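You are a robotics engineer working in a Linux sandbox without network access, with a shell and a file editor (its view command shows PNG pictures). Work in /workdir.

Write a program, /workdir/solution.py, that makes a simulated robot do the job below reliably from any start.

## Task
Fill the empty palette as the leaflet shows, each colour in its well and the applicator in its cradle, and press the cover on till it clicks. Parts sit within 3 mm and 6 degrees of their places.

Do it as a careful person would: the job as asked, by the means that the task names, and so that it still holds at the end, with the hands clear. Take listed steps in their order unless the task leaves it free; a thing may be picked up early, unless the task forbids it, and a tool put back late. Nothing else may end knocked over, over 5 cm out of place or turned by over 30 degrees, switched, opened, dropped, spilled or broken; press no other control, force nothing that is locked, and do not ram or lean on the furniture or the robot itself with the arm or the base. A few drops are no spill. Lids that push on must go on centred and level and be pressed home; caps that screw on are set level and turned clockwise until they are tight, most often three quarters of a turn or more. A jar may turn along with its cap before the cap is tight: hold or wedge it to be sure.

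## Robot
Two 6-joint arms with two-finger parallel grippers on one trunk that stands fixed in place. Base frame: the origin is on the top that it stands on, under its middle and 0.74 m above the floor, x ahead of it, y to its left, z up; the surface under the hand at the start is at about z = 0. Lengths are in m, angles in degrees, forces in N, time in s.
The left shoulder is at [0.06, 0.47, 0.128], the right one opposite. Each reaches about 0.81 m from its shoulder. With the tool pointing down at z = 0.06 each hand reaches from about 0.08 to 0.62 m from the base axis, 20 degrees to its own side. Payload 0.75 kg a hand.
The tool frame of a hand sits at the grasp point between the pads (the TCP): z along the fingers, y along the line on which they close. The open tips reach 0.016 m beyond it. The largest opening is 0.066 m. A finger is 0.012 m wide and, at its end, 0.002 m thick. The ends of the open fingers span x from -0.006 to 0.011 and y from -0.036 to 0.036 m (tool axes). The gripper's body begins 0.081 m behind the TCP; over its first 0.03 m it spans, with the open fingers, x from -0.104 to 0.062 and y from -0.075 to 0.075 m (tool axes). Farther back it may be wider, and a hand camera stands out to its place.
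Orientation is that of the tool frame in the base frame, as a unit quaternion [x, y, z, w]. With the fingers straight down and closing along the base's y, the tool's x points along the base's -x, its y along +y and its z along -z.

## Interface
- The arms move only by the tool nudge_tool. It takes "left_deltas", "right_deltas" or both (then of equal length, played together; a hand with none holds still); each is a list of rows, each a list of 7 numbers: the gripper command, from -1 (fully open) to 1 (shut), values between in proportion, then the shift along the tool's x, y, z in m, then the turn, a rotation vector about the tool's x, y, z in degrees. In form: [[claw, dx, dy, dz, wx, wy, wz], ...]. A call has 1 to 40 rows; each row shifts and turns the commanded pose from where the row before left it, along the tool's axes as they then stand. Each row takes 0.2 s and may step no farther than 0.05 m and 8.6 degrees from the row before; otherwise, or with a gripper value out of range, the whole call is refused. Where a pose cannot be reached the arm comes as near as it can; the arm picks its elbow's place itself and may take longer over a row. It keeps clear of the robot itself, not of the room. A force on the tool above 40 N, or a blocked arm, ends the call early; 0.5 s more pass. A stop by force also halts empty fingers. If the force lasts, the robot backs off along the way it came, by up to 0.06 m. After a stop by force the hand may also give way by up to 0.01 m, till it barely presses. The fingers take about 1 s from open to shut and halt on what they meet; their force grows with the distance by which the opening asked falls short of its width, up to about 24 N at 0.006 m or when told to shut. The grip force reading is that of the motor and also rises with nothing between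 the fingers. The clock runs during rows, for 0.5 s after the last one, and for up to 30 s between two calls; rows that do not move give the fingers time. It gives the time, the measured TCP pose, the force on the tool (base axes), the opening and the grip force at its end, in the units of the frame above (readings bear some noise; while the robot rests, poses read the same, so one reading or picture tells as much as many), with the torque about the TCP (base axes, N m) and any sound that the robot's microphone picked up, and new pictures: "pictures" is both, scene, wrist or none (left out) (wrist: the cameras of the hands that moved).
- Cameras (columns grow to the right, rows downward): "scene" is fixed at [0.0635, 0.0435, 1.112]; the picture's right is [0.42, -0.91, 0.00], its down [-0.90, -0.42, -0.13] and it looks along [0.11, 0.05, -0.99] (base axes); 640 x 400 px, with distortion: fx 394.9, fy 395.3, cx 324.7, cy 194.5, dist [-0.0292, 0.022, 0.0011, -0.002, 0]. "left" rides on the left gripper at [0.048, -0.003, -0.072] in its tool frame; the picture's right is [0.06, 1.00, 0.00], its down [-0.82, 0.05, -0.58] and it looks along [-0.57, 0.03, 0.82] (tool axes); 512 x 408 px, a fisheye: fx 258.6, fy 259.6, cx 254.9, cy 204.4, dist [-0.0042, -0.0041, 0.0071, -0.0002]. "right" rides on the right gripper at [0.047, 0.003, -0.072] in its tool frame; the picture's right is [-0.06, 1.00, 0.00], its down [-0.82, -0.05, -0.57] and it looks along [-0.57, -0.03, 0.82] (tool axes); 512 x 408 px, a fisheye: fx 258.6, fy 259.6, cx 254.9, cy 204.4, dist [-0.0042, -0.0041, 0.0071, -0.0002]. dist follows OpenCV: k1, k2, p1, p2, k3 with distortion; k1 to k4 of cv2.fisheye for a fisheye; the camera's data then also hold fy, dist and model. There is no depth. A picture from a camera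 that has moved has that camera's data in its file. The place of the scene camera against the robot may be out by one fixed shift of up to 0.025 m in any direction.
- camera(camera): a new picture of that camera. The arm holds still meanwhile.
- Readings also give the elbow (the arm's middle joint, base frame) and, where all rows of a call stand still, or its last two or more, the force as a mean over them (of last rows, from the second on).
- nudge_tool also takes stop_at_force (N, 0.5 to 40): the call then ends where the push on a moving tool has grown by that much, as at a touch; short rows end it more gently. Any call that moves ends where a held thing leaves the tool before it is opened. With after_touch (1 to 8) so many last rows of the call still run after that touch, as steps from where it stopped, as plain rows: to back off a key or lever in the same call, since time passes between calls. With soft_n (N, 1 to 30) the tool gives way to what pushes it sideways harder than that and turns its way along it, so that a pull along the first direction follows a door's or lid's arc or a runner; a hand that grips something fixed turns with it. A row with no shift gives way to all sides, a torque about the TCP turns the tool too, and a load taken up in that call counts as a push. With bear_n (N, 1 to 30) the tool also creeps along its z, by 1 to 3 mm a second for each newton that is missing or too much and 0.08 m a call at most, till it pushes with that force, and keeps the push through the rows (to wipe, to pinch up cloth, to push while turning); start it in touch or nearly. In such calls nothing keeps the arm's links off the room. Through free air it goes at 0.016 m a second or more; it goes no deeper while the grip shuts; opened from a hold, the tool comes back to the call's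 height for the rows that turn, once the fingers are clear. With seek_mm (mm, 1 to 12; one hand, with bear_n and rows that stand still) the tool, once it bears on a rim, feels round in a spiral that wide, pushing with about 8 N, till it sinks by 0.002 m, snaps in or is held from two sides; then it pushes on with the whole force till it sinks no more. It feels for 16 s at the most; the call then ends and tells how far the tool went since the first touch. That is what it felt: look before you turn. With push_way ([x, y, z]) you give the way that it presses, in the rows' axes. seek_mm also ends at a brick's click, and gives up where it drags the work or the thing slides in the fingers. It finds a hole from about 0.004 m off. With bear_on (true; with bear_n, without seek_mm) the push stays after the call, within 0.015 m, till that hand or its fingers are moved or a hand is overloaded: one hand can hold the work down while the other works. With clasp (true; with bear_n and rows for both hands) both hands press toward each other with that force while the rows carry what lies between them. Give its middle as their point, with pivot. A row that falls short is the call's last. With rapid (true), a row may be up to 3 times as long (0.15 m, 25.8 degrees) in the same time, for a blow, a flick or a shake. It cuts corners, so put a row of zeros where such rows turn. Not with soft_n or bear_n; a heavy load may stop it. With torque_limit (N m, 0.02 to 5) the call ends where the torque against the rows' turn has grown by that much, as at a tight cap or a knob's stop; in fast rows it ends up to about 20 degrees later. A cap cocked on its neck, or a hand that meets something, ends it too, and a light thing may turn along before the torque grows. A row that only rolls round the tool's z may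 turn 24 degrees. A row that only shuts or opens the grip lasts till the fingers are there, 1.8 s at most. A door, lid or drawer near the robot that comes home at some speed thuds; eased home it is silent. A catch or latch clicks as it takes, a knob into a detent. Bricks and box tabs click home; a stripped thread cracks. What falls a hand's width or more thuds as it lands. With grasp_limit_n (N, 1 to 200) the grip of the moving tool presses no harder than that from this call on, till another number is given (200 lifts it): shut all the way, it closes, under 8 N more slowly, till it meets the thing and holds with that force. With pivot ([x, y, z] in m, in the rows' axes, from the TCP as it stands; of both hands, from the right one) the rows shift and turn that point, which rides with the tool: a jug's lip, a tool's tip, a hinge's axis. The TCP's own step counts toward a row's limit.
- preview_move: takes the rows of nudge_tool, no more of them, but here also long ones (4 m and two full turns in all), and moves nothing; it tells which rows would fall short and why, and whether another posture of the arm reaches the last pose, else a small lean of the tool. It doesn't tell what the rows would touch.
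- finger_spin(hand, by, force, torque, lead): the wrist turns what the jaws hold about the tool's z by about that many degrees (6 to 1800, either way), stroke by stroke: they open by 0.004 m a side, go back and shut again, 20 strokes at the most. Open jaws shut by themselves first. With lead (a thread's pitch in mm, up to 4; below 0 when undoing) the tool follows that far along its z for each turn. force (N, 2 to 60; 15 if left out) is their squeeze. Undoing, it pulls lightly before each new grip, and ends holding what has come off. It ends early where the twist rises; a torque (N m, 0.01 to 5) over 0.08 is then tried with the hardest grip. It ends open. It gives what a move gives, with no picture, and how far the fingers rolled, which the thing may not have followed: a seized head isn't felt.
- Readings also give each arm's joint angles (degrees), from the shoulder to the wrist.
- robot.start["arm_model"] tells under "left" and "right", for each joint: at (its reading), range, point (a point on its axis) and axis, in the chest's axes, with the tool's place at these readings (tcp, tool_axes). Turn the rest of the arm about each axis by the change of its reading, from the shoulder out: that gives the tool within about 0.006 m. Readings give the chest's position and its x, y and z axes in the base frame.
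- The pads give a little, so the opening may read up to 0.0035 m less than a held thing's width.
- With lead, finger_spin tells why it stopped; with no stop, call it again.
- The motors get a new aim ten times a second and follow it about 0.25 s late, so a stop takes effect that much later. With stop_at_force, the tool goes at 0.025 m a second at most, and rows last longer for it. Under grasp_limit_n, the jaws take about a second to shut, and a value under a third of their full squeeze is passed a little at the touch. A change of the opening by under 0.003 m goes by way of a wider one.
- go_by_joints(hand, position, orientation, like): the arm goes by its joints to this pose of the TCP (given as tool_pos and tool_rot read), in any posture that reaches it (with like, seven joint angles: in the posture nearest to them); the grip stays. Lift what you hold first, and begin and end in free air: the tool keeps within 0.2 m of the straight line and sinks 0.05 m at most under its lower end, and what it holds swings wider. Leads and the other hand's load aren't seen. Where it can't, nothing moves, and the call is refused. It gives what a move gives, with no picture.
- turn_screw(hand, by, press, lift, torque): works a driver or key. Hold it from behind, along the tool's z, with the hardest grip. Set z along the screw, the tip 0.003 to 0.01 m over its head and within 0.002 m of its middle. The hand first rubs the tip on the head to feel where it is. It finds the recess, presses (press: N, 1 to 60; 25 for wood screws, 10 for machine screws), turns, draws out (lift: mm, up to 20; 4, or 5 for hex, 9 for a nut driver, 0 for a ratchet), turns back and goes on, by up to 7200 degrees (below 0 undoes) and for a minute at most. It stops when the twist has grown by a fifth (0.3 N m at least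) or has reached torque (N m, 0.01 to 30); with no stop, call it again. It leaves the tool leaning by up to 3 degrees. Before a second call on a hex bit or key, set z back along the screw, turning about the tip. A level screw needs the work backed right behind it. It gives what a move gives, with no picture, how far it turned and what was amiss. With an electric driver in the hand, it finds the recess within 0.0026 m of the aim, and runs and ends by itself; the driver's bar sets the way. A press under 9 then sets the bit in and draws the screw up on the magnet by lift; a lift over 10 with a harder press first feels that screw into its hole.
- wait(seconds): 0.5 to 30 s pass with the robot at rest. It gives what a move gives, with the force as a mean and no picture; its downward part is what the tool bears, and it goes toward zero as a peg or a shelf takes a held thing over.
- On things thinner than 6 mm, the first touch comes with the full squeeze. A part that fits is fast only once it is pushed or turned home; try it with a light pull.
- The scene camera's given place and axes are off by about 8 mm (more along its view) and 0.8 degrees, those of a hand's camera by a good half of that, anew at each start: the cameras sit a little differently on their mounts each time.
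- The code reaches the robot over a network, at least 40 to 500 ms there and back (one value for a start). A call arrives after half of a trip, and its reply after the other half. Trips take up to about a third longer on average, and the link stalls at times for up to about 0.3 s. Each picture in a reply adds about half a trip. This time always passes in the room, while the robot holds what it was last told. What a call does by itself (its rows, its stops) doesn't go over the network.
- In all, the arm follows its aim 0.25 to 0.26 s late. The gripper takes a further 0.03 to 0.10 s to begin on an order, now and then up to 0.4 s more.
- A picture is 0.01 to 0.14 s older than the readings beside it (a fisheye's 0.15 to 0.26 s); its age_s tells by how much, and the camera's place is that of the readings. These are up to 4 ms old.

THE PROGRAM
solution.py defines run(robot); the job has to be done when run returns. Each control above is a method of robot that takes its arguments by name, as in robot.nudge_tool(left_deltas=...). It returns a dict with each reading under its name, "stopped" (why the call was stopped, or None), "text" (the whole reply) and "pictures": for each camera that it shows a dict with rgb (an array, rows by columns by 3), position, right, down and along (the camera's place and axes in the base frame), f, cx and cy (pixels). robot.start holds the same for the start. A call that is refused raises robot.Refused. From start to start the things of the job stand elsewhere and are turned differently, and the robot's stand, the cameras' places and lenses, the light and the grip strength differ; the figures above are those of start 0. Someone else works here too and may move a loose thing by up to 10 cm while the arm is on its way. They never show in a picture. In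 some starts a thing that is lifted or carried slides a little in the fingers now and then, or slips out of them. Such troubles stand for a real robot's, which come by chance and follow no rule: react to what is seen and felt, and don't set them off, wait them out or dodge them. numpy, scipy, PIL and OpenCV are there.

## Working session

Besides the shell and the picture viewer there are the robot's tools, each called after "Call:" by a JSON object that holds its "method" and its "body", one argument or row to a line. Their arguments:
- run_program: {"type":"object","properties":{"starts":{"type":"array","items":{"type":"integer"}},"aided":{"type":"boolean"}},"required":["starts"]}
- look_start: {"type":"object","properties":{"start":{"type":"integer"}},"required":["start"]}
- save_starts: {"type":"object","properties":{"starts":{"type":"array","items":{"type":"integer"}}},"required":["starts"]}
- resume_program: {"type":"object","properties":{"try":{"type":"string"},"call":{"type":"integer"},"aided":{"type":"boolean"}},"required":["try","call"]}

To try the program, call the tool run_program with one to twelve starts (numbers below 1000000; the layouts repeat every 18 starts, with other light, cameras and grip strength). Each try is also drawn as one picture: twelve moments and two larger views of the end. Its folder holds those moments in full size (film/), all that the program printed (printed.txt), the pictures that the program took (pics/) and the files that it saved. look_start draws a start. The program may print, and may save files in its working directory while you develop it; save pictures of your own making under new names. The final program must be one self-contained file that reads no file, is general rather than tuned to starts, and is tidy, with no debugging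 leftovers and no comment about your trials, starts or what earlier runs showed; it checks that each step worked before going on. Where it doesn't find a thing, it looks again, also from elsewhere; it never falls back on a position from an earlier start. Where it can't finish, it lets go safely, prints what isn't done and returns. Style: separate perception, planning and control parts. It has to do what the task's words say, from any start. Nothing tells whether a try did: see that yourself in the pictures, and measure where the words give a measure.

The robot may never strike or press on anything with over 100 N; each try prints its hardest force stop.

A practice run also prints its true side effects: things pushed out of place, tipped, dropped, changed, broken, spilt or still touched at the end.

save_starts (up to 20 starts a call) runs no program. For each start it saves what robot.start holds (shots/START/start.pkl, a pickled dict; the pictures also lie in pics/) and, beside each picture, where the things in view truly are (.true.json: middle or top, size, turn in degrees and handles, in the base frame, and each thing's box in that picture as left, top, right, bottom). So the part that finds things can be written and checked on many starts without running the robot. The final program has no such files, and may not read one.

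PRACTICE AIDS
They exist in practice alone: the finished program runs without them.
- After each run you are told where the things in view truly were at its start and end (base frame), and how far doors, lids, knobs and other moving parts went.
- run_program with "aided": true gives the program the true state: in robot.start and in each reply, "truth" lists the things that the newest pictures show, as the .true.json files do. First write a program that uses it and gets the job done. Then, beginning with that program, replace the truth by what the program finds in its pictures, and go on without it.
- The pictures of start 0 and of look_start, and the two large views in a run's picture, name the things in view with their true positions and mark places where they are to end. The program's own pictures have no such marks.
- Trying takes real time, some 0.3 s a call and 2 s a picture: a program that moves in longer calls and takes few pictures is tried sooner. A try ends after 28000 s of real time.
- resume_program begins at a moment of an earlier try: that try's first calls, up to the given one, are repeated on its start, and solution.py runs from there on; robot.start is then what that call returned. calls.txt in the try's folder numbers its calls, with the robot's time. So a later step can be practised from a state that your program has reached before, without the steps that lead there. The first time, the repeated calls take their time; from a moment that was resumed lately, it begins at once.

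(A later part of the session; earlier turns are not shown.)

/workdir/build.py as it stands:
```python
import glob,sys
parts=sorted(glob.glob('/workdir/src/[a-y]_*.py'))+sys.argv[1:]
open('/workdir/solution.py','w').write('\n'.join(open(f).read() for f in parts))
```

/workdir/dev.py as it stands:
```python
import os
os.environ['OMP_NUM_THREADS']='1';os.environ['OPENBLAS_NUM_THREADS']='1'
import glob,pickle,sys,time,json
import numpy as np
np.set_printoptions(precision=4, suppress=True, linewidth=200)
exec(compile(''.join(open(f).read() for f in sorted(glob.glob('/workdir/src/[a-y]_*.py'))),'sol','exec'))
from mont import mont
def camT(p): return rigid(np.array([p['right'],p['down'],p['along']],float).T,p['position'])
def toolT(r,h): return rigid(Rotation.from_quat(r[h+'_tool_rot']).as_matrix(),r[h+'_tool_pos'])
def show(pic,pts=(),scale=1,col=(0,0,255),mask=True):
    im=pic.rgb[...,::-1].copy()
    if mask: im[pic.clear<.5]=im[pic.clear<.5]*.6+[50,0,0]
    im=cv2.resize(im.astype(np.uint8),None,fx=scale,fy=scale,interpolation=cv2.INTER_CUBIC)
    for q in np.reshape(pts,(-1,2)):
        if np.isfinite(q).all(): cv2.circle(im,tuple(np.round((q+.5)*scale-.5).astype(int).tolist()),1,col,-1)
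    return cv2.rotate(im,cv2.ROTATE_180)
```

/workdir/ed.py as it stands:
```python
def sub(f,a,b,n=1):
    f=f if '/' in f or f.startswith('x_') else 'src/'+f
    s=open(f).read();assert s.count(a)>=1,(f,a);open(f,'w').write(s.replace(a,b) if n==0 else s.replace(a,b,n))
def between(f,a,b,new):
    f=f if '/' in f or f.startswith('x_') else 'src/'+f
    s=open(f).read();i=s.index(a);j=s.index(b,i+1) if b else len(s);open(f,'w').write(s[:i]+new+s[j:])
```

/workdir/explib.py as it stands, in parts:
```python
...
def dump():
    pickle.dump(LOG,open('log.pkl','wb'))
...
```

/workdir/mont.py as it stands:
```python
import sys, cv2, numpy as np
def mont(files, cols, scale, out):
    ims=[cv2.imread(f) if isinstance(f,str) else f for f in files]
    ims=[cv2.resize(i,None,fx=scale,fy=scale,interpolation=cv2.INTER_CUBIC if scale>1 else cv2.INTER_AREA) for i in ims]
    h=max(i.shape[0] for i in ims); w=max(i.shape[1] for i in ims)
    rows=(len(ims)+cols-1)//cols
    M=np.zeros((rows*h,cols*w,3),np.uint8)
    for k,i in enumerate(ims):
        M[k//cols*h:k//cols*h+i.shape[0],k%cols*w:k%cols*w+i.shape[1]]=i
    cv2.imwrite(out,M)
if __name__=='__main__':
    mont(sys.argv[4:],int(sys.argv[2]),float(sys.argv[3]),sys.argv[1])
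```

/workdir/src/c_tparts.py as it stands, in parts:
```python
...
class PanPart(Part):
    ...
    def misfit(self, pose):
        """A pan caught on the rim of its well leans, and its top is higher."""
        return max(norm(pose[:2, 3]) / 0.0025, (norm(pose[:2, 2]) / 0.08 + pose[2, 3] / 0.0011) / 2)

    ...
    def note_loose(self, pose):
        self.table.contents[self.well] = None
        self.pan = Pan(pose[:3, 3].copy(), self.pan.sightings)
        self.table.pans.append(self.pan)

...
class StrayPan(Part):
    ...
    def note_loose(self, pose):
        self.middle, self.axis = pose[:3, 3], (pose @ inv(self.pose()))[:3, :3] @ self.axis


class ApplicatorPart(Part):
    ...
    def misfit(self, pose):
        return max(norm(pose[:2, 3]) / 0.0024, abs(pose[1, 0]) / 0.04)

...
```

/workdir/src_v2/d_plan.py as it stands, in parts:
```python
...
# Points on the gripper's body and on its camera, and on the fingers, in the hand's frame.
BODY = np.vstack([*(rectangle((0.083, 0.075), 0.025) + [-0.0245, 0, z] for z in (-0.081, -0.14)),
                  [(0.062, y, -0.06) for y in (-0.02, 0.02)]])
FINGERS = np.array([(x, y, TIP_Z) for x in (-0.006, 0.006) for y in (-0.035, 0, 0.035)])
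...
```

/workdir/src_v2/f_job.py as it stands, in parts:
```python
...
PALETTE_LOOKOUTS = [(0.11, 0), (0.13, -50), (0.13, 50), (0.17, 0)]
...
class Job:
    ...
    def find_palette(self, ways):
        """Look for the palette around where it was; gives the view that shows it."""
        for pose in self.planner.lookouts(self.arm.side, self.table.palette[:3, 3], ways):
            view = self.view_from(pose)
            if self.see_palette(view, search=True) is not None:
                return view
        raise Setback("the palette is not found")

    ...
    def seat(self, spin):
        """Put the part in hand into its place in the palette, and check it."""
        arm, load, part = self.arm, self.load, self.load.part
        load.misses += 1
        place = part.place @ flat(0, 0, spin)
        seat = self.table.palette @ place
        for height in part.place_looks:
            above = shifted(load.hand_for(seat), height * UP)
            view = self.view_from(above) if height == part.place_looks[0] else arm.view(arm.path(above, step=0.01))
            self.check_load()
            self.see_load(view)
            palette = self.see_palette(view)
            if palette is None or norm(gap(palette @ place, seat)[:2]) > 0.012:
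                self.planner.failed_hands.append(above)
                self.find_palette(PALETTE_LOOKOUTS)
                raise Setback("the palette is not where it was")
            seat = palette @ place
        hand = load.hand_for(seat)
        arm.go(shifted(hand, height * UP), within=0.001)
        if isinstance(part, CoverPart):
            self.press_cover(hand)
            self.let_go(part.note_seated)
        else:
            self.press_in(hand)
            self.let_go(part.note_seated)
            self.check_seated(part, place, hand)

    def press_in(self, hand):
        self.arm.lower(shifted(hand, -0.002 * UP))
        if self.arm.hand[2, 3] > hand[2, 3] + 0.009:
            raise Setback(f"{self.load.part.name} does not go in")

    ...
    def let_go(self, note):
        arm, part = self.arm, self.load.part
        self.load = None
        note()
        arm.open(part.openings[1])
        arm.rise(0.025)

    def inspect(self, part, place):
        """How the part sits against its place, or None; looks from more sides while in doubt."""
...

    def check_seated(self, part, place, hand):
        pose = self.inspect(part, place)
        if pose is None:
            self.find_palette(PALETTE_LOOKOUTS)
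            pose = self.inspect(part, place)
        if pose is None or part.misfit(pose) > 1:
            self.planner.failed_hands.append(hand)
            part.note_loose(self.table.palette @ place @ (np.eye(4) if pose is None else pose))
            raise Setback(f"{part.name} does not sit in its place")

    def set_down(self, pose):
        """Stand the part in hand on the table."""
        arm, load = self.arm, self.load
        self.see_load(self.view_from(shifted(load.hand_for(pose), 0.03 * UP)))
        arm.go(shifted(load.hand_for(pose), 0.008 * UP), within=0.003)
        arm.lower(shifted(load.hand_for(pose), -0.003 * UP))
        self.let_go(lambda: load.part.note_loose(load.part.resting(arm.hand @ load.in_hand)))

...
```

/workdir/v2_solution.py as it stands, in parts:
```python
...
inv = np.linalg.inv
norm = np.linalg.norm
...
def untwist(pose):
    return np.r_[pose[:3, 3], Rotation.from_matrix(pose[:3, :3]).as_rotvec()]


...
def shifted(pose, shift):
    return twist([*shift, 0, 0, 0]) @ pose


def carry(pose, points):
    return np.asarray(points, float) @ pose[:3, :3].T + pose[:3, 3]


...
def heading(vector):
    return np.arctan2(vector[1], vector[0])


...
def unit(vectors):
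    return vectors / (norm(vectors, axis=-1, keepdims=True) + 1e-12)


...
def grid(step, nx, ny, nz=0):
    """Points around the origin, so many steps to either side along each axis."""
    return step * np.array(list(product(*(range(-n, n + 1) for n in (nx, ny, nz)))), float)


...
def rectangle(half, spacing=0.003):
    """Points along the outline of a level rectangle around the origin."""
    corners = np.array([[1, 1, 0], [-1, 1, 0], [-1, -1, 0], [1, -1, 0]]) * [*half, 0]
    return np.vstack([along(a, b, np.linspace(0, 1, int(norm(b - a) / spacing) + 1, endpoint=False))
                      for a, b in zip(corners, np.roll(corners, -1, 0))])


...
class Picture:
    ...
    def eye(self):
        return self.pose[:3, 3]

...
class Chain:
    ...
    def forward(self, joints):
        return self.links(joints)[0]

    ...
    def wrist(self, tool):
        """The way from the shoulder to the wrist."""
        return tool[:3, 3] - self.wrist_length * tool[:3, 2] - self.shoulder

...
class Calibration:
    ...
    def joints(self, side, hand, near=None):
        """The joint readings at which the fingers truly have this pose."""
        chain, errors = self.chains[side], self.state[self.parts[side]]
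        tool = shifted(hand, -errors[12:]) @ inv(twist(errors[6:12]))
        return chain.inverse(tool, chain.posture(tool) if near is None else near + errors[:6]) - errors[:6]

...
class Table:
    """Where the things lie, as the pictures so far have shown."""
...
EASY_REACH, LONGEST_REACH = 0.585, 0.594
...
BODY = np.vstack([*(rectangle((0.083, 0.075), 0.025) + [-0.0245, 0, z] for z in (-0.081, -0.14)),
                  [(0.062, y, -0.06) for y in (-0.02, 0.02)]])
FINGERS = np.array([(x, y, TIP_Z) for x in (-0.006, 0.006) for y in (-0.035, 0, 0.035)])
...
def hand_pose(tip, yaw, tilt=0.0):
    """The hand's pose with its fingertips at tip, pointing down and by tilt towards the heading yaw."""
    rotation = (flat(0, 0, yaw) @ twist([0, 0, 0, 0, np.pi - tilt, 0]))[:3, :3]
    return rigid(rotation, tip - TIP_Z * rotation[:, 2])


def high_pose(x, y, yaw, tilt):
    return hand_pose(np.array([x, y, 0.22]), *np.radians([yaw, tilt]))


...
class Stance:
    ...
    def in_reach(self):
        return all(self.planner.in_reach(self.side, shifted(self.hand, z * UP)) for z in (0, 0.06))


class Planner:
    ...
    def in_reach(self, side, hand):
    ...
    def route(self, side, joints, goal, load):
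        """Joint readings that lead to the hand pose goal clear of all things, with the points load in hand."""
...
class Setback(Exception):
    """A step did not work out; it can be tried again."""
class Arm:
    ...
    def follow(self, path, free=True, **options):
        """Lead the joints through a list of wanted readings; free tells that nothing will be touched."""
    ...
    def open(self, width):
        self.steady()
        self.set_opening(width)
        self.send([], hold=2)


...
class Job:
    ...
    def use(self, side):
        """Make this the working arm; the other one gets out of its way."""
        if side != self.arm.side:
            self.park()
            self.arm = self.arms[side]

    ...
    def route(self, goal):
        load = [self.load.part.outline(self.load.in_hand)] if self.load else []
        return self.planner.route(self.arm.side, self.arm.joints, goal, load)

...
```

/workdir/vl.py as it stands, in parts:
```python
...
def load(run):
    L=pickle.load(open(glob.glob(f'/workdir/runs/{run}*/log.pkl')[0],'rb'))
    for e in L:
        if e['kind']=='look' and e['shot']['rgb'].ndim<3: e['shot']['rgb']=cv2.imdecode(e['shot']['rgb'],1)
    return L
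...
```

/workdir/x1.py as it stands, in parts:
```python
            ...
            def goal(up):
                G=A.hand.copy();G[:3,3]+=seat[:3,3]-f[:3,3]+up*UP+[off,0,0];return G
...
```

View /workdir/runs/028_start311/film.png

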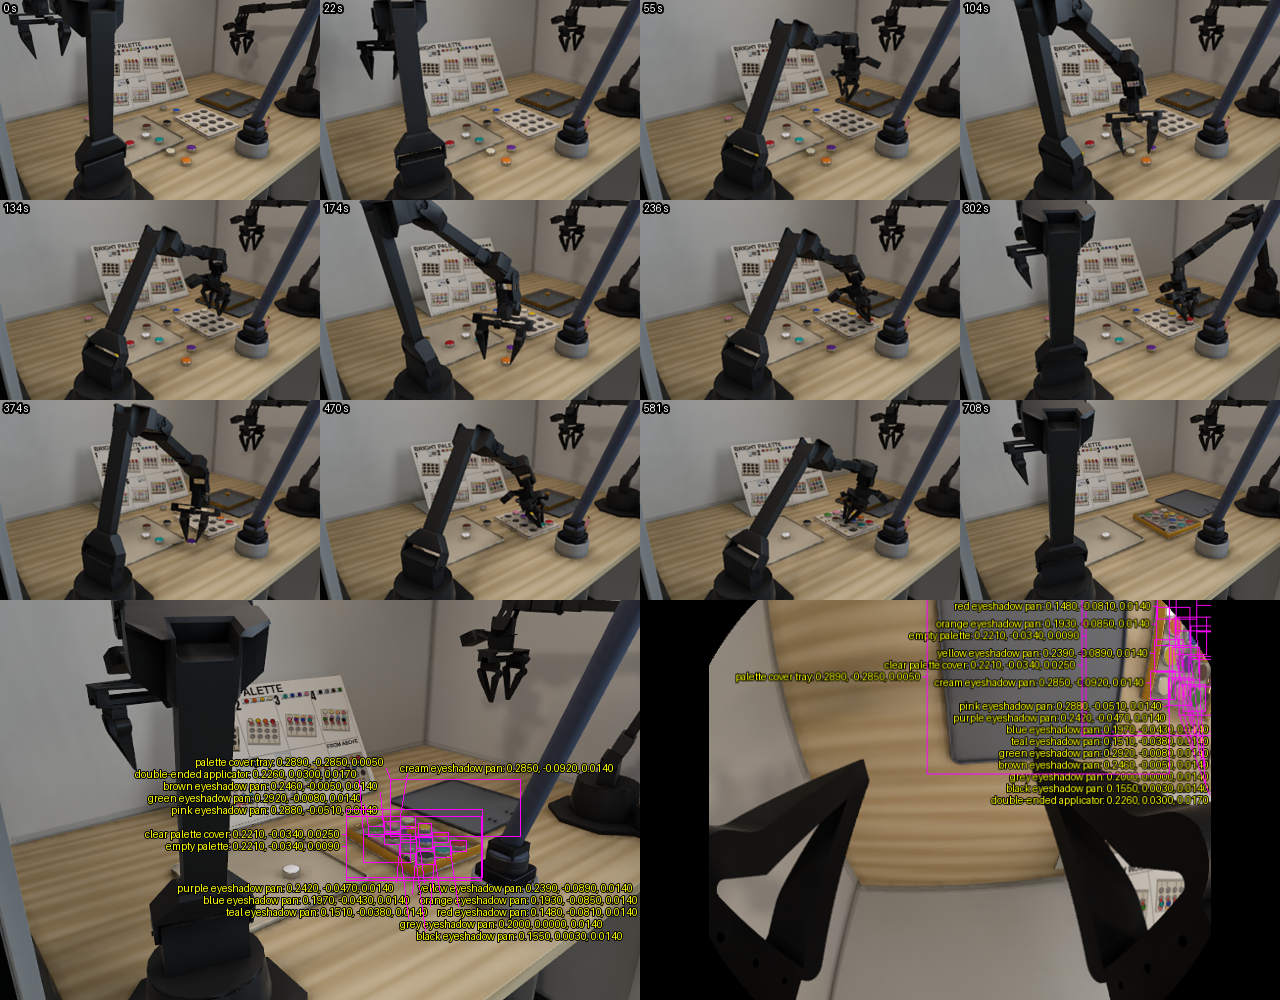

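```bash
cd /workdir; cat > /tmp/x_prev.py <<'E'
import pickle
def run(robot):
    job=Job(robot);R=np.random.default_rng(1);out=[]
    for side in ('left','right'):
        job.use(side);arm=job.arm;arm.follow(job.route(high_pose(0.25,0.2 if side=='left' else -0.2,-40 if side=='left' else 40,0)))
        n=0
        while n<350:
            tip=np.array([R.uniform(0.0,0.25),R.uniform(-0.2,0.2),R.uniform(0.01,0.16)])
            out_dir=heading(tip-arm.chain.shoulder)
            h=hand_pose(tip,out_dir+R.uniform(-2,2),np.radians(R.choice([-20,-10,0,0,10,20,30])))
            room=job.table.room(carry(h,np.vstack([BODY,FINGERS])))
            if not(-0.01<room<0.06) or norm(arm.chain.wrist(h))>LONGEST_REACH or not job.planner.in_reach(side,h): continue
            n+=1
            q=job.calibration.joints(side,h);goal=arm.chain.forward(q);aim=arm.chain.forward(arm.command)
            far=shifted(goal,0.12*unit(goal[:3,3]*[1,1,0]+[0.05,0.1 if side=='left' else -0.1,0]))
            rows=[]
            for a,b in((aim,far),(far,goal)):
                s=untwist(inv(a)@b);rows.append([-1,*s[:3].tolist(),*np.degrees(s[3:]).tolist()])
            try: t=robot.preview_move(**{side+'_deltas':rows})['text']
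            except robot.Refused as e: t='REF '+str(e)
            out.append((side,h,q,room,t))
    pickle.dump(out,open('prev.pkl','wb'));print(out[0][-1]);print(out[1][-1])
E
python build.py /tmp/x_prev.py
```

```text
(no output)
```

Call:
{"method": "run_program", "body": {
  "starts": [5],
  "aided": true
}}

```text
start 5: the program ran to its end; ended at 169 s after 703 calls; force stops 0; side effects: none; picture: runs/029_start5/film.png
truly, at the start (base frame, m): empty palette middle [0.221, -0.034, 0.009], turned 175.0 degrees; cream eyeshadow pan middle [0.143, 0.21, 0.007], turned 45.0 degrees; yellow eyeshadow pan middle [0.219, 0.343, 0.011], turned 65.0 degrees; orange eyeshadow pan middle [0.075, 0.208, 0.007], turned 93.0 degrees; red eyeshadow pan middle [0.254, 0.285, 0.011], turned 50.0 degrees; pink eyeshadow pan middle [0.523, 0.306, 0.007], turned -4.0 degrees; purple eyeshadow pan middle [0.116, 0.148, 0.007], turned -166.0 degrees; blue eyeshadow pan middle [0.366, -0.013, 0.007], turned -175.0 degrees; teal eyeshadow pan middle [0.212, 0.199, 0.011], turned -69.0 degrees; green eyeshadow pan middle [0.237, 0.411, 0.007], turned -171.0 degrees; brown eyeshadow pan middle [0.319, 0.172, 0.011], turned 80.0 degrees; grey eyeshadow pan middle [0.425, 0.011, 0.007], turned -134.0 degrees; black eyeshadow pan middle [0.304, 0.089, 0.007], turned -108.0 degrees; double-ended applicator middle [0.067, -0.206, 0.005], turned -66.0 degrees; clear palette cover middle [0.317, -0.284, 0.024], turned -89.0 degrees; white eyeshadow pan middle [0.267, 0.214, 0.011], turned 90.0 degrees
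truly, at the end (base frame, m): empty palette middle [0.221, -0.034, 0.009], turned 175.0 degrees; cream eyeshadow pan middle [0.143, 0.21, 0.007], turned 45.0 degrees; yellow eyeshadow pan middle [0.219, 0.343, 0.011], turned 65.0 degrees; orange eyeshadow pan middle [0.075, 0.208, 0.007], turned 93.0 degrees; red eyeshadow pan middle [0.254, 0.285, 0.011], turned 50.0 degrees; pink eyeshadow pan middle [0.523, 0.306, 0.007], turned -4.0 degrees; purple eyeshadow pan middle [0.116, 0.148, 0.007], turned -166.0 degrees; blue eyeshadow pan middle [0.366, -0.013, 0.007], turned -175.0 degrees; teal eyeshadow pan middle [0.212, 0.199, 0.011], turned -69.0 degrees; green eyeshadow pan middle [0.237, 0.411, 0.007], turned -171.0 degrees; brown eyeshadow pan middle [0.319, 0.172, 0.011], turned 80.0 degrees; grey eyeshadow pan middle [0.425, 0.011, 0.007], turned -134.0 degrees; black eyeshadow pan middle [0.304, 0.089, 0.007], turned -108.0 degrees; double-ended applicator middle [0.067, -0.206, 0.005], turned -66.0 degrees; clear palette cover middle [0.317, -0.284, 0.024], turned -89.0 degrees; gold eyeshadow pan middle [0.326, 0.333, 0.011], turned 90.0 degrees
every row is in reach
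every row is in reach
```

```bash
cd /workdir; python build.py; md5sum solution.py v2_solution.py; cat > q1.py <<'E'
from dev import *
import collections,re
P=pickle.load(open('runs/029_start5/prev.pkl','rb'))
print(len(P),collections.Counter(re.sub(r'[-\d.]+','#',p[-1])[:90] for p in P).most_common(8))
body=[p for p in P if 'body' in p[-1] and 'row 2' in p[-1]]
for lo in np.arange(-.01,.06,.01):
    a=[p for p in P if lo<=p[3]<lo+.01];print(f'room {lo:.2f}',len(a),sum('body' in p[-1] for p in a),sum('row 2' in p[-1] and 'body' in p[-1] for p in a))
for s,h,q,room,t in sorted(body,key=lambda p:-p[3])[:12]:
    print(s,f'{room*1e3:.0f}',(h[:3,3]*1e3).round(),'yaw',np.degrees(heading(-h[:3,0])).round(),'tilt',np.degrees(np.arcsin(h[2,0])).round(),t[:130].replace('\n',' '))
E
python q1.py
```

```text
eaba280007ee54b713bd157a9e330a20  solution.py
eaba280007ee54b713bd157a9e330a20  v2_solution.py
700 [('every row is in reach', 501), ('left hand would fall short: row #, # (row #: the arm would meet the other arm; short by # ', 109), ("left hand would fall short: row # (row #: the arm would meet the robot's body; short by # ", 34), ("right hand would fall short: row # (row #: the arm would meet the robot's body; short by #", 32), ('right hand would fall short: row #, # (row #: the arm is stretched; short by # m and # deg', 10), ('right hand would fall short: row # (row #: the arm is stretched; short by # m and # degree', 6), ('left hand would fall short: row # (row #: the arm would meet the other arm; short by # m a', 5), ('left hand would fall short: row #, # (row #: the arm is stretched; short by # m and # degr', 1)]
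room -0.01 138 44 43
room 0.00 106 12 12
room 0.01 109 8 8
room 0.02 89 1 1
room 0.03 92 1 1
room 0.04 86 1 0
room 0.05 80 0 0
left 30 [  1.  60. 172.] yaw -95.0 tilt 20.0 left hand would fall short: row 2 (row 2: the arm would meet the robot's body; short by 0.019 m and 0.0 degrees; no clear posture 
right 26 [59. -5. 83.] yaw 164.0 tilt 10.0 right hand would fall short: row 2 (row 2: the arm would meet the robot's body; short by 0.079 m and 0.0 degrees; no clear posture
right 20 [ 23. -53.  83.] yaw 109.0 tilt -0.0 right hand would fall short: row 2 (row 2: the arm would meet the robot's body; short by 0.046 m and 0.0 degrees; no clear posture
right 19 [ 46. -40.  84.] yaw 165.0 tilt 20.0 right hand would fall short: row 2 (row 2: the arm would meet the robot's body; short by 0.038 m and 0.0 degrees; no clear posture
left 19 [ 56.  26. 117.] yaw -143.0 tilt -0.0 left hand would fall short: row 2 (row 2: the arm would meet the robot's body; short by 0.036 m and 0.0 degrees; no clear posture 
right 18 [ 25. -56.  77.] yaw 140.0 tilt -0.0 right hand would fall short: row 2 (row 2: the arm would meet the robot's body; short by 0.056 m and 0.0 degrees; no clear posture
left 18 [ 62.  14. 156.] yaw 172.0 tilt -0.0 left hand would fall short: row 2 (row 2: the arm would meet the robot's body; short by 0.011 m and 0.0 degrees; no clear posture 
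right 15 [ 24. -65.  47.] yaw 132.0 tilt 20.0 right hand would fall short: row 2 (row 2: the arm would meet the robot's body; short by 0.084 m and 0.0 degrees; no clear posture
left 12 [ 17.  44. 174.] yaw -90.0 tilt -0.0 left hand would fall short: row 2 (row 2: the arm would meet the robot's body; short by 0.006 m and 0.0 degrees; no clear posture 
left 11 [ 21.  45. 122.] yaw -84.0 tilt 10.0 left hand would fall short: row 2 (row 2: the arm would meet the robot's body; short by 0.027 m and 0.0 degrees; no clear posture 
left 10 [ 11. -41. 128.] yaw -83.0 tilt -20.0 left hand would fall short: row 2 (row 2: the arm would meet the robot's body; short by 0.065 m and 0.0 degrees; no clear posture 
left 6 [ 69. -33.  77.] yaw 174.0 tilt -0.0 left hand would fall short: row 2 (row 2: the arm would meet the robot's body; short by 0.04 m and 0.0 degrees; no clear posture r
```

```bash
cd /workdir; cat > /tmp/e.py <<'E'
from ed import *
sub('d_plan.py','''BODY = np.vstack([*(rectangle((0.083, 0.075), 0.025) + [-0.0245, 0, z] for z in (-0.081, -0.14)),
                  [(0.062, y, -0.06) for y in (-0.02, 0.02)]])''','''BODY = np.vstack([*(rectangle((0.083, 0.075), 0.025) + [-0.0245, 0, z] for z in (-0.081, -0.14)),
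                  grid(0.04, 1, 1) + [-0.0245, 0, -0.081], [(0.062, y, -0.06) for y in (-0.02, 0.02)]])''')
E
python /tmp/e.py; cat > q1.py <<'E'
from dev import *
P=pickle.load(open('runs/029_start5/prev.pkl','rb'))
class K: palette=np.eye(4)
t=Table(K())
P=[(s,h,q,t.room(carry(h,np.vstack([BODY,FINGERS]))),x) for s,h,q,_,x in P if 'other arm' not in x]
body=[p for p in P if 'body' in p[-1]]
for lo in np.arange(-.03,.06,.005):
    a=[p for p in P if lo<=p[3]<lo+.005];print(f'room {lo:.3f}',len(a),sum('body' in p[-1] for p in a),end=' | ')
print()
for s,h,q,room,x in sorted(body,key=lambda p:-p[3])[:8]:
    print(s,f'{room*1e3:.0f}',(h[:3,3]*1e3).round(),'yaw',np.degrees(heading(-h[:3,0])).round(),np.degrees(q).round(),x[28:120].replace('\n',' '))
for s,h,q,room,x in [p for p in P if 'stretched' in p[-1] and 'row 2' in p[-1]][:8]:
    print(s,np.degrees(q).round(),x[28:140].replace('\n',' '))
E
python q1.py
```

```text
room -0.030 4 4 | room -0.025 16 11 | room -0.020 19 16 | room -0.015 32 24 | room -0.010 37 10 | room -0.005 43 1 | room 0.000 37 0 | room 0.005 36 0 | room 0.010 32 0 | room 0.015 40 0 | room 0.020 41 0 | room 0.025 31 0 | room 0.030 34 0 | room 0.035 43 0 | room 0.040 36 1 | room 0.045 36 0 | room 0.050 37 0 | room 0.055 32 0 | 
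left 41 [ -3. 175.  39.] yaw -39.0 [114.  -1. 133. -27.  46.  94.] row 1 (row 1: the arm would meet the robot's body; short by 0.013 m and 1.0 degrees; another
left -4 [ 17.  44. 174.] yaw -90.0 [96. 15. 81.  0. 84.  5.] row 2 (row 2: the arm would meet the robot's body; short by 0.006 m and 0.0 degrees; no clea
right -5 [10. 35. 82.] yaw 107.0 [ 96.  34.  68.  -0.  78. -11.]  row 2 (row 2: the arm would meet the robot's body; short by 0.085 m and 0.0 degrees; no cle
right -6 [103. -27. 117.] yaw 176.0 [ 94.  21.  86. -20.  77. -77.]  row 2 (row 2: the arm would meet the robot's body; short by 0.029 m and 0.0 degrees; no cle
left -6 [104.   1.  95.] yaw 170.0 [ 93.  23.  86. -21.  70. -90.] row 2 (row 2: the arm would meet the robot's body; short by 0.029 m and 0.0 degrees; no clea
right -7 [101. -21.  38.] yaw 158.0 [ 93.  31.  84. -19.  74. -58.]  row 2 (row 2: the arm would meet the robot's body; short by 0.066 m and 0.0 degrees; no cle
right -7 [ 32. -82.  96.] yaw 122.0 [ 94.  11. 102.  -0.  67. -28.]  row 2 (row 2: the arm would meet the robot's body; short by 0.029 m and 0.0 degrees; no cle
right -7 [59. -5. 83.] yaw 164.0 [ 95.  27.  80. -10.  77. -67.]  row 2 (row 2: the arm would meet the robot's body; short by 0.079 m and 0.0 degrees; no cle
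```

```bash
cd /workdir; cat > q1.py <<'E'
import pickle,glob
n=0;runs=0
for f in sorted(glob.glob('runs/0[12]*/log.pkl')):
    if '026_start12' in f: continue
    try: L=pickle.load(open(f,'rb'))
    except Exception as e: continue
    runs+=1
    for e in L:
        if e['kind']=='send':
            n+=1;t=e['reply'].get('text','')
            if 'out of reach' in t:
                print(f[5:-8],e['reply']['t'],e.get('tag'),[l[l.index('row'):] for l in t.splitlines() if 'reach' in l],e['reply'][e['side']+'_tool_pos'])
print(runs,n)
E
python q1.py | cut -c1-230 | tail -30
```

```text
022_start116 924.5 view<view<sight ["row 6 (row 6: the arm would meet the robot's body; short by 0.007 m and 3.0 degrees)"] [0.1762, 0.3964, 0.0861]
55 13640
```

```bash
cd /workdir; cat > /tmp/e.py <<'E'
from ed import *
sub('f_job.py','''            self.press_in(hand)
            self.let_go(part.note_seated)
            self.check_seated(part, place, hand)
''','''            self.press_in(hand)
            self.leave_seated(place, hand)
''')
between('f_job.py','    def check_seated(','    def set_down(','''    def leave_seated(self, place, hand):
        """Let go of the part in its place; unless it is then seen to sit there, it counts as loose."""
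        part, pose = self.load.part, None
        try:
            self.let_go(part.note_seated)
            pose = self.inspect(part, place)
            if pose is None:
                self.find_palette(PALETTE_LOOKOUTS)
                pose = self.inspect(part, place)
            if pose is None or part.misfit(pose) > 1:
                raise Setback(f"{part.name} does not sit in its place")
        except Setback:
            self.planner.failed_hands.append(hand)
            part.note_loose(self.table.palette @ place @ (np.eye(4) if pose is None else pose))
            raise

''')
E
python /tmp/e.py; grep -n "check_seated" src/*.py x_*.py; cat x_test.py mk.sh; sed -n 80,200p x_log.py; grep -l "applicator is not in the fingers\|cover is not in the fingers" runs/*/printed.txt
```

```text
x_tip.py:11:def check_seated(self,part,place,hand):
x_tip.py:18:Job.check_seated=check_seated

# practice harness: false beliefs and emulated slips
PANS_N=int("@N@");RNG=[None];DROP=[None];DONE=set()
def _do(self):
    self.persist(self.survey)
    shades=list(SHADES)[:12]
    parts=[PanPart(self.table,w,s) for w,s in enumerate(shades)][:PANS_N]+([ApplicatorPart(self.table),CoverPart(self.table)] if "@AC@"=="1" else [])
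    for part in parts:
        if not isinstance(part,PanPart):
            k='cover' if isinstance(part,CoverPart) else 'applicator';p=getattr(self.table,k)
            if p is not None:
                a=RNG[0].uniform(0,6.3);d=RNG[0].uniform(.04,.1);setattr(self.table,k,shifted(p@flat(0,0,RNG[0].normal()*.3),[d*np.cos(a),d*np.sin(a),0]));print('FALSE BELIEF',k,d)
        try: self.persist(self.install,part)
        except Setback:
            print('FAILED',part.name,truth_rel(part),TRUE.get(tname(part)));SETB.append('FAILED '+part.name)
            if self.load: self.put_back()
Job.do=_do
def _armed(s,r,part,*a):
    if part.name not in DONE: DONE.add(part.name);DROP[0]=[int(RNG[0].uniform(@LO@,@HI@)),part]
wrapm(Job,'pick',_armed)
_pi,_pc=Job.let_go,None
def _lg(self,note): DROP[0]=None;_pi(self,note)
Job.let_go=_lg
class Rb:
    def __init__(s,r): s.r=r;s.start=r.start;s.Refused=r.Refused
    def nudge_tool(s,**k):
        part=None
        if DROP[0]:
            key=[n for n in k if n.endswith('deltas')][0];rows=k[key];n,p=DROP[0]
            if n<len(rows):
                part=p;DROP[0]=None;rows=[list(r) for r in rows]+[[1,0,0,0,0,0,0] for _ in range(max(0,n+9-len(rows)))]
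                for r in rows[n:n+3]: r[0]=1-2*(p.width+.008)/FULL_OPENING
                k[key]=rows[:40]
            else: DROP[0][0]-=len(rows)
        r=s.r.nudge_tool(**k)
        if part:
            t=[t for t in r.get('truth') or [] if t['name']==tname(part)];print('DROPPED',part.name,'row',n,'of',len(rows),[(x['centre'],x['tilt']) for x in t])
            if 'pictures' not in k: raise_later.append(1)
        return r
raise_later=[]
_go=Arm.go
def go(self,*a,**k):
    _go(self,*a,**k)
    if raise_later: raise_later.clear();JOB[0].check_load()
Arm.go=go
_run2=run
def run(robot):
    RNG[0]=np.random.default_rng(int(abs(np.sum(robot.start['left_tool_pos'])+np.sum(robot.start['right_wrist_force']))*1e5));_run2(Rb(robot))
#!/bin/bash
# mk.sh pans applicator_and_cover lo hi
sed "s/@N@/$1/;s/@AC@/$2/;s/@LO@/$3/;s/@HI@/$4/" x_test.py > /tmp/x_t.py; cat x_log.py /tmp/x_t.py > /tmp/x_all.py; python build.py /tmp/x_all.py
            finally: print('    hover',e,'pressed',gap(self.arm.hand,hand)*MM,self.arm.reply[self.arm.side+'_wrist_force'])
        return w
    setattr(Job,nm,mk(getattr(Job,nm)))
wrapm(Job,'survey',lambda s,r:print('survey',NOW[0],'pal',untwist(s.table.palette)[[0,1,5]]*[1e3,1e3,57.3],'pans',len(s.table.pans),[n for n in SHADES if s.table.pan_of(n) is None and n not in s.table.contents],'trays',len(s.table.trays),[x is not None for x in (s.table.leaflet,s.table.cover,s.table.applicator)]))
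SETB=[]
def _si(self,m): Exception.__init__(self,m);SETB.append(f'{NOW[0]:.0f}s #{nlook()} {m[:110]}')
Setback.__init__=_si
_run=run
def run(robot):
    note(kind='start',start=robot.start);t0=time.process_time()
    try: _run(robot)
    except Exception: traceback.print_exc(file=sys.stdout)
    finally:
        print(' '*3000+'\n'+'SETBACKS',*SETB,sep='\n  ');print('END t',NOW[0],'cpu',time.process_time()-t0,'looks',nlook(),'sends',sum(e['kind']=='send' for e in LOG));pickle.dump(LOG,open('log.pkl','wb'))
runs/016_start2/printed.txt
runs/021_start101/printed.txt
runs/021_start102/printed.txt
runs/021_start103/printed.txt
runs/021_start104/printed.txt
```

```bash
cd /workdir; for r in 021_start101 021_start102 021_start103 021_start104; do echo $r; grep "DROPPED the app\|DROPPED the cov\|FAILED the" runs/$r/printed.txt | cut -c1-150; done; grep -h "uniform(.*part\]" runs/021_start101/solution.py | cut -c1-160; sed "s/@N@/1/;s/@AC@/1/;s/@LO@/5/;s/@HI@/26/" x_test.py > /tmp/x_t.py; cat x_log.py x_slog.py /tmp/x_t.py > /tmp/x_all.py; python build.py /tmp/x_all.py
```

```text
021_start101
DROPPED the applicator row 7 of 17 [([0.228, -0.108, 0.005], 0)]
DROPPED the cover row 4 of 13 [([0.346, -0.069, 0.026], 0)]
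FAILED the cover TRUE [ 2. -1.] [0.031, 0.107] tilt 8 {'name': 'clear palette cover', 'centre': [0.345, -0.073, 0.069], 'size': [0.2, 0.164, 0.04], 'y
  FAILED the cover
021_start102
DROPPED the applicator row 19 of 28 [([0.351, -0.01, 0.017], 135)]
DROPPED the cover row 20 of 31 [([0.298, -0.164, 0.031], 1)]
021_start103
DROPPED the applicator row 8 of 17 [([0.232, -0.065, 0.005], 90)]
DROPPED the cover row 0 of 9 [([0.345, -0.068, 0.026], 0)]
021_start104
DROPPED the applicator row 11 of 26 [([0.237, -0.08, 0.005], 135)]
DROPPED the cover row 14 of 23 [([0.394, -0.16, 0.033], 2)]
FAILED the cover TRUE [ 28.6 -87.6] [0.01, 0.057] tilt 2 {'name': 'clear palette cover', 'centre': [0.394, -0.16, 0.033], 'size': [0.2, 0.164, 0.04], 
  FAILED the cover
    if part.name not in DONE: DONE.add(part.name);DROP[0]=[int(RNG[0].uniform(0,22)),part]
```

Call:
{"method": "run_program", "body": {
  "starts": [0,2,6,9],
  "aided": true
}}

```text
start 0: the program ran to its end; ended at 778 s after 214 calls; force stops 0; side effects: none; picture: runs/030_start0/film.png
truly, at the start (base frame, m): empty palette middle [0.345, -0.018, 0.009], turned -90.0 degrees; cream eyeshadow pan middle [0.155, 0.164, 0.007], turned 169.0 degrees; yellow eyeshadow pan middle [0.533, 0.392, 0.007], turned 122.0 degrees; orange eyeshadow pan middle [0.136, 0.276, 0.007], turned -74.0 degrees; red eyeshadow pan middle [0.244, 0.464, 0.007], turned -34.0 degrees; pink eyeshadow pan middle [0.411, 0.446, 0.007], turned -162.0 degrees; purple eyeshadow pan middle [0.265, 0.173, 0.011], turned -164.0 degrees; blue eyeshadow pan middle [0.181, -0.091, 0.007], turned -37.0 degrees; teal eyeshadow pan middle [0.227, 0.406, 0.007], turned -15.0 degrees; green eyeshadow pan middle [0.181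, 0.093, 0.007], turned -47.0 degrees; brown eyeshadow pan middle [0.471, -0.003, 0.007], turned 125.0 degrees; grey eyeshadow pan middle [0.434, 0.238, 0.011], turned -38.0 degrees; black eyeshadow pan middle [0.574, 0.334, 0.007], turned 44.0 degrees; double-ended applicator middle [0.098, -0.278, 0.005], turned 95.0 degrees; clear palette cover middle [0.364, -0.325, 0.024], turned -104.0 degrees; gold eyeshadow pan middle [0.376, 0.333, 0.011], turned 90.0 degrees
truly, at the end (base frame, m): empty palette middle [0.345, -0.018, 0.009], turned -90.0 degrees; cream eyeshadow pan middle [0.398, 0.051, 0.014], turned -15.0 degrees; yellow eyeshadow pan middle [0.533, 0.392, 0.007], turned 122.0 degrees; orange eyeshadow pan middle [0.136, 0.276, 0.007], turned -74.0 degrees; red eyeshadow pan middle [0.244, 0.464, 0.007], turned -34.0 degrees; purple eyeshadow pan middle [0.265, 0.173, 0.011], turned -164.0 degrees; blue eyeshadow pan middle [0.181, -0.091, 0.007], turned -37.0 degrees; teal eyeshadow pan middle [0.227, 0.406, 0.007], turned -15.0 degrees; green eyeshadow pan middle [0.181, 0.093, 0.007], turned -47.0 degrees; brown eyeshadow pan middle [0.471, -0.003, 0.007], turned 125.0 degrees; grey eyeshadow pan middle [0.434, 0.238, 0.011], turned -38.0 degrees; black eyeshadow pan middle [0.574, 0.334, 0.007], turned 44.0 degrees; double-ended applicator middle [0.282, -0.017, 0.017], turned 90.0 degrees; clear palette cover middle [0.345, -0.018, 0.025], turned -90.0 degrees; gold eyeshadow pan middle [0.376, 0.333, 0.011], turned 90.0 degrees; palette cover tray middle [0.337, -0.318, 0.005], turned -104.0 degrees
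                                                                                                                                                                                                                                                                                                                                                                                                                                                                                                                                                                                                                                                                                                                                                                                                                                                                                                                                                                                                                                                                                                                                                                                                                                                                                                                                                                                                                                                                                                                                                                                                                                                                                                                                                                                                                                                                                                                                                                                                                                                                                                                                                                                                                                                                  
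SETBACKS
  113s #18 the cream pan is not in the fingers
  503s #77 the applicator is not where it was
  522s #81 the applicator is not in the fingers
  618s #103 the cover is not where it was
  658s #106 the cover is not in the fingers
  721s #122 the cover is not found
END t 777.9 cpu 244.057762627 looks 126 sends 214

start 2: the program ran to its end; ended at 544 s after 157 calls; force stops 0; side effects: none; picture: runs/030_start2/film.png
truly, at the start (base frame, m): empty palette middle [0.362, -0.086, 0.009], turned 6.0 degrees; cream eyeshadow pan middle [0.266, 0.23, 0.011], turned 89.0 degrees; yellow eyeshadow pan middle [0.612, 0.246, 0.007], turned -126.0 degrees; orange eyeshadow pan middle [0.437, 0.177, 0.011], turned 76.0 degrees; red eyeshadow pan middle [0.541, 0.27, 0.007], turned -70.0 degrees; pink eyeshadow pan middle [0.482, 0.37, 0.007], turned 66.0 degrees; purple eyeshadow pan middle [0.379, 0.092, 0.011], turned 96.0 degrees; blue eyeshadow pan middle [0.179, 0.131, 0.007], turned -97.0 degrees; teal eyeshadow pan middle [0.162, 0.075, 0.007], turned -82.0 degrees; green eyeshadow pan middle [0.24, 0.367, 0.007], turned 11.0 degrees; brown eyeshadow pan middle [0.159, 0.235, 0.007], turned 75.0 degrees; grey eyeshadow pan middle [0.105, 0.197, 0.007], turned 103.0 degrees; black eyeshadow pan middle [0.248, 0.147, 0.011], turned 115.0 degrees; double-ended applicator middle [0.149, -0.23, 0.005], turned 172.0 degrees; clear palette cover middle [0.377, -0.351, 0.024], turned -88.0 degrees; gold eyeshadow pan middle [0.376, 0.283, 0.011], turned 90.0 degrees
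truly, at the end (base frame, m): empty palette middle [0.362, -0.086, 0.009], turned 6.0 degrees; cream eyeshadow pan middle [0.287, -0.04, 0.014], turned -61.0 degrees; yellow eyeshadow pan middle [0.612, 0.246, 0.007], turned -126.0 degrees; orange eyeshadow pan middle [0.437, 0.177, 0.011], turned 76.0 degrees; red eyeshadow pan middle [0.541, 0.27, 0.007], turned -70.0 degrees; pink eyeshadow pan middle [0.482, 0.37, 0.007], turned 66.0 degrees; purple eyeshadow pan middle [0.379, 0.092, 0.011], turned 96.0 degrees; blue eyeshadow pan middle [0.179, 0.131, 0.007], turned -97.0 degrees; teal eyeshadow pan middle [0.162, 0.075, 0.007], turned -82.0 degrees; green eyeshadow pan middle [0.24, 0.367, 0.007], turned 11.0 degrees; brown eyeshadow pan middle [0.159, 0.235, 0.007], turned 75.0 degrees; grey eyeshadow pan middle [0.105, 0.197, 0.007], turned 103.0 degrees; black eyeshadow pan middle [0.248, 0.147, 0.011], turned 115.0 degrees; double-ended applicator middle [0.368, -0.149, 0.017], turned -174.0 degrees; clear palette cover middle [0.362, -0.086, 0.025], turned 6.0 degrees; palette cover tray middle [0.349, -0.352, 0.005], turned -88.0 degrees
                                                                                                                                                                                                                                                                                                                                                                                                                                                                                                                                                                                                                                                                                                                                                                                                                                                                                                                                                                                                                                                                                                                                                                                                                                                                          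                                                                                                                                                                                                                                                                                                                                                                                                                                                                                                                                                                                                                                                                                                                                                                                                                                                                                                                                                                                        
SETBACKS
  116s #18 the cream pan is not in the fingers
  253s #38 the applicator is not where it was
  280s #42 the applicator is not in the fingers
  386s #65 the cover is not where it was
  426s #68 the cover is not in the fingers
  495s #85 the cover is not found
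END t 543.9 cpu 97.65457230300001 looks 89 sends 157

start 6: the program ran to its end; ended at 768 s after 211 calls; force stops 0; side effects: none; picture: runs/030_start6/film.png
truly, at the start (base frame, m): empty palette middle [0.345, -0.068, 0.009], turned -90.0 degrees; cream eyeshadow pan middle [0.55, 0.231, 0.007], turned -16.0 degrees; yellow eyeshadow pan middle [0.364, 0.405, 0.007], turned -30.0 degrees; orange eyeshadow pan middle [0.448, 0.199, 0.011], turned 131.0 degrees; red eyeshadow pan middle [0.62, 0.277, 0.007], turned 99.0 degrees; pink eyeshadow pan middle [0.441, 0.254, 0.011], turned 35.0 degrees; purple eyeshadow pan middle [0.229, -0.024, 0.007], turned -20.0 degrees; blue eyeshadow pan middle [0.157, 0.366, 0.007], turned 177.0 degrees; teal eyeshadow pan middle [0.087, 0.127, 0.007], turned 144.0 degrees; green eyeshadow pan middle [0.177, 0.037, 0.007], turned 175.0 degrees; brown eyeshadow pan middle [0.181, 0.262, 0.007], turned 0.0 degrees; grey eyeshadow pan middle [0.24, 0.204, 0.011], turned 88.0 degrees; black eyeshadow pan middle [0.475, 0.013, 0.007], turned -109.0 degrees; double-ended applicator middle [0.135, -0.153, 0.005], turned -123.0 degrees; clear palette cover middle [0.351, -0.371, 0.024], turned -91.0 degrees; white eyeshadow pan middle [0.317, 0.164, 0.011], turned 90.0 degrees
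truly, at the end (base frame, m): empty palette middle [0.379, -0.127, 0.009], turned -90.0 degrees; cream eyeshadow pan middle [0.433, -0.058, 0.014], turned 137.0 degrees; yellow eyeshadow pan middle [0.364, 0.405, 0.007], turned -30.0 degrees; orange eyeshadow pan middle [0.448, 0.199, 0.011], turned 131.0 degrees; red eyeshadow pan middle [0.62, 0.277, 0.007], turned 99.0 degrees; pink eyeshadow pan middle [0.441, 0.254, 0.011], turned 35.0 degrees; purple eyeshadow pan middle [0.229, -0.024, 0.007], turned -20.0 degrees; blue eyeshadow pan middle [0.157, 0.366, 0.007], turned 177.0 degrees; teal eyeshadow pan middle [0.087, 0.127, 0.007], turned 144.0 degrees; green eyeshadow pan middle [0.177, 0.037, 0.007], turned 175.0 degrees; brown eyeshadow pan middle [0.181, 0.262, 0.007], turned 0.0 degrees; grey eyeshadow pan middle [0.239, 0.205, 0.011], turned 88.0 degrees; black eyeshadow pan middle [0.475, 0.013, 0.007], turned -109.0 degrees; double-ended applicator middle [0.315, -0.126, 0.017], turned -89.0 degrees; clear palette cover middle [0.379, -0.127, 0.025], turned -90.0 degrees; palette cover tray middle [0.323, -0.371, 0.005], turned -91.0 degrees
                                                                                                                                                                                                                                                                                                                                                                                                                                                                                                                                                                                                                                                                                                                                                                                                                                                                                                                                                                                                                                                                                                                                                                                                                                                                   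                                                                                                                                                                                                                                                                                                                                                                                                                                                                                                                                                                                                                                                                                                                            
SETBACKS
  113s #18 the cream pan is not in the fingers
  234s #36 the palette is not found
  259s #41 the palette is not found
  285s #46 the palette is not found
  334s #54 the palette is not found
  360s #59 the palette is not found
  388s #64 the palette is not found
  460s #72 the palette is not where it was
  495s #77 the applicator is not where it was
  512s #80 the applicator is not in the fingers
  610s #102 the cover is not where it was
  650s #105 the cover is not in the fingers
  715s #121 the cover is not found
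END t 768.1 cpu 145.976186988 looks 125 sends 210

start 9: the program ran to its end; ended at 902 s after 242 calls; force stops 0; side effects: none; picture: runs/030_start9/film.png
truly, at the start (base frame, m): empty palette middle [0.368, -0.053, 0.009], turned -17.0 degrees; cream eyeshadow pan middle [0.124, -0.026, 0.007], turned 61.0 degrees; yellow eyeshadow pan middle [0.567, 0.174, 0.007], turned 96.0 degrees; orange eyeshadow pan middle [0.535, 0.25, 0.007], turned 176.0 degrees; red eyeshadow pan middle [0.589, 0.263, 0.007], turned 22.0 degrees; pink eyeshadow pan middle [0.317, 0.353, 0.007], turned 45.0 degrees; purple eyeshadow pan middle [0.307, 0.416, 0.007], turned -126.0 degrees; blue eyeshadow pan middle [0.268, 0.161, 0.011], turned -148.0 degrees; teal eyeshadow pan middle [0.378, 0.386, 0.007], turned -159.0 degrees; green eyeshadow pan middle [0.206, -0.077, 0.007], turned 10.0 degrees; brown eyeshadow pan middle [0.116, 0.247, 0.007], turned -146.0 degrees; grey eyeshadow pan middle [0.174, 0.194, 0.007], turned 173.0 degrees; black eyeshadow pan middle [0.155, 0.075, 0.007], turned -140.0 degrees; double-ended applicator middle [0.124, -0.199, 0.005], turned -119.0 degrees; clear palette cover middle [0.392, -0.301, 0.024], turned -92.0 degrees; white eyeshadow pan middle [0.317, 0.164, 0.011], turned 90.0 degrees
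truly, at the end (base frame, m): empty palette middle [0.368, -0.053, 0.009], turned -17.0 degrees; cream eyeshadow pan middle [0.317, 0.017, 0.014], turned -58.0 degrees; yellow eyeshadow pan middle [0.567, 0.174, 0.007], turned 96.0 degrees; orange eyeshadow pan middle [0.535, 0.25, 0.007], turned 176.0 degrees; red eyeshadow pan middle [0.589, 0.263, 0.007], turned 22.0 degrees; pink eyeshadow pan middle [0.317, 0.353, 0.007], turned 45.0 degrees; purple eyeshadow pan middle [0.307, 0.416, 0.007], turned -126.0 degrees; blue eyeshadow pan middle [0.268, 0.161, 0.011], turned -148.0 degrees; teal eyeshadow pan middle [0.378, 0.386, 0.007], turned -159.0 degrees; green eyeshadow pan middle [0.206, -0.077, 0.007], turned 10.0 degrees; brown eyeshadow pan middle [0.116, 0.247, 0.007], turned -146.0 degrees; grey eyeshadow pan middle [0.174, 0.194, 0.007], turned 173.0 degrees; black eyeshadow pan middle [0.155, 0.075, 0.007], turned -140.0 degrees; double-ended applicator middle [0.348, -0.113, 0.017], turned 163.0 degrees; clear palette cover middle [0.368, -0.053, 0.025], turned -17.0 degrees; palette cover tray middle [0.364, -0.3, 0.005], turned -92.0 degrees
                                                                                                                                                                                                                                                                                                                                                                                                                                                                                                                                                                                                                                                                                                                                                                                                                                                                                                                                                                                                                                                                                                                                                                                                                                                                 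                                                                                                                                                                                                                                                                                                                                                                                                                                                                                                                                                                                                                                                                                                                                                                                
SETBACKS
  108s #18 the cream pan is not in the fingers
  175s #28 the applicator is not where it was
  192s #31 the applicator is not in the fingers
  273s #51 the applicator is not where it was
  395s #74 the cover is not where it was
  436s #77 the cover is not in the fingers
  497s #93 the cover is not found
  582s #110 the cover is not where it was
  671s #127 the cover is not where it was
  758s #144 the cover is not where it was
  842s #160 the cover is not found
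END t 901.7 cpu 214.77452821100002 looks 164 sends 242
```

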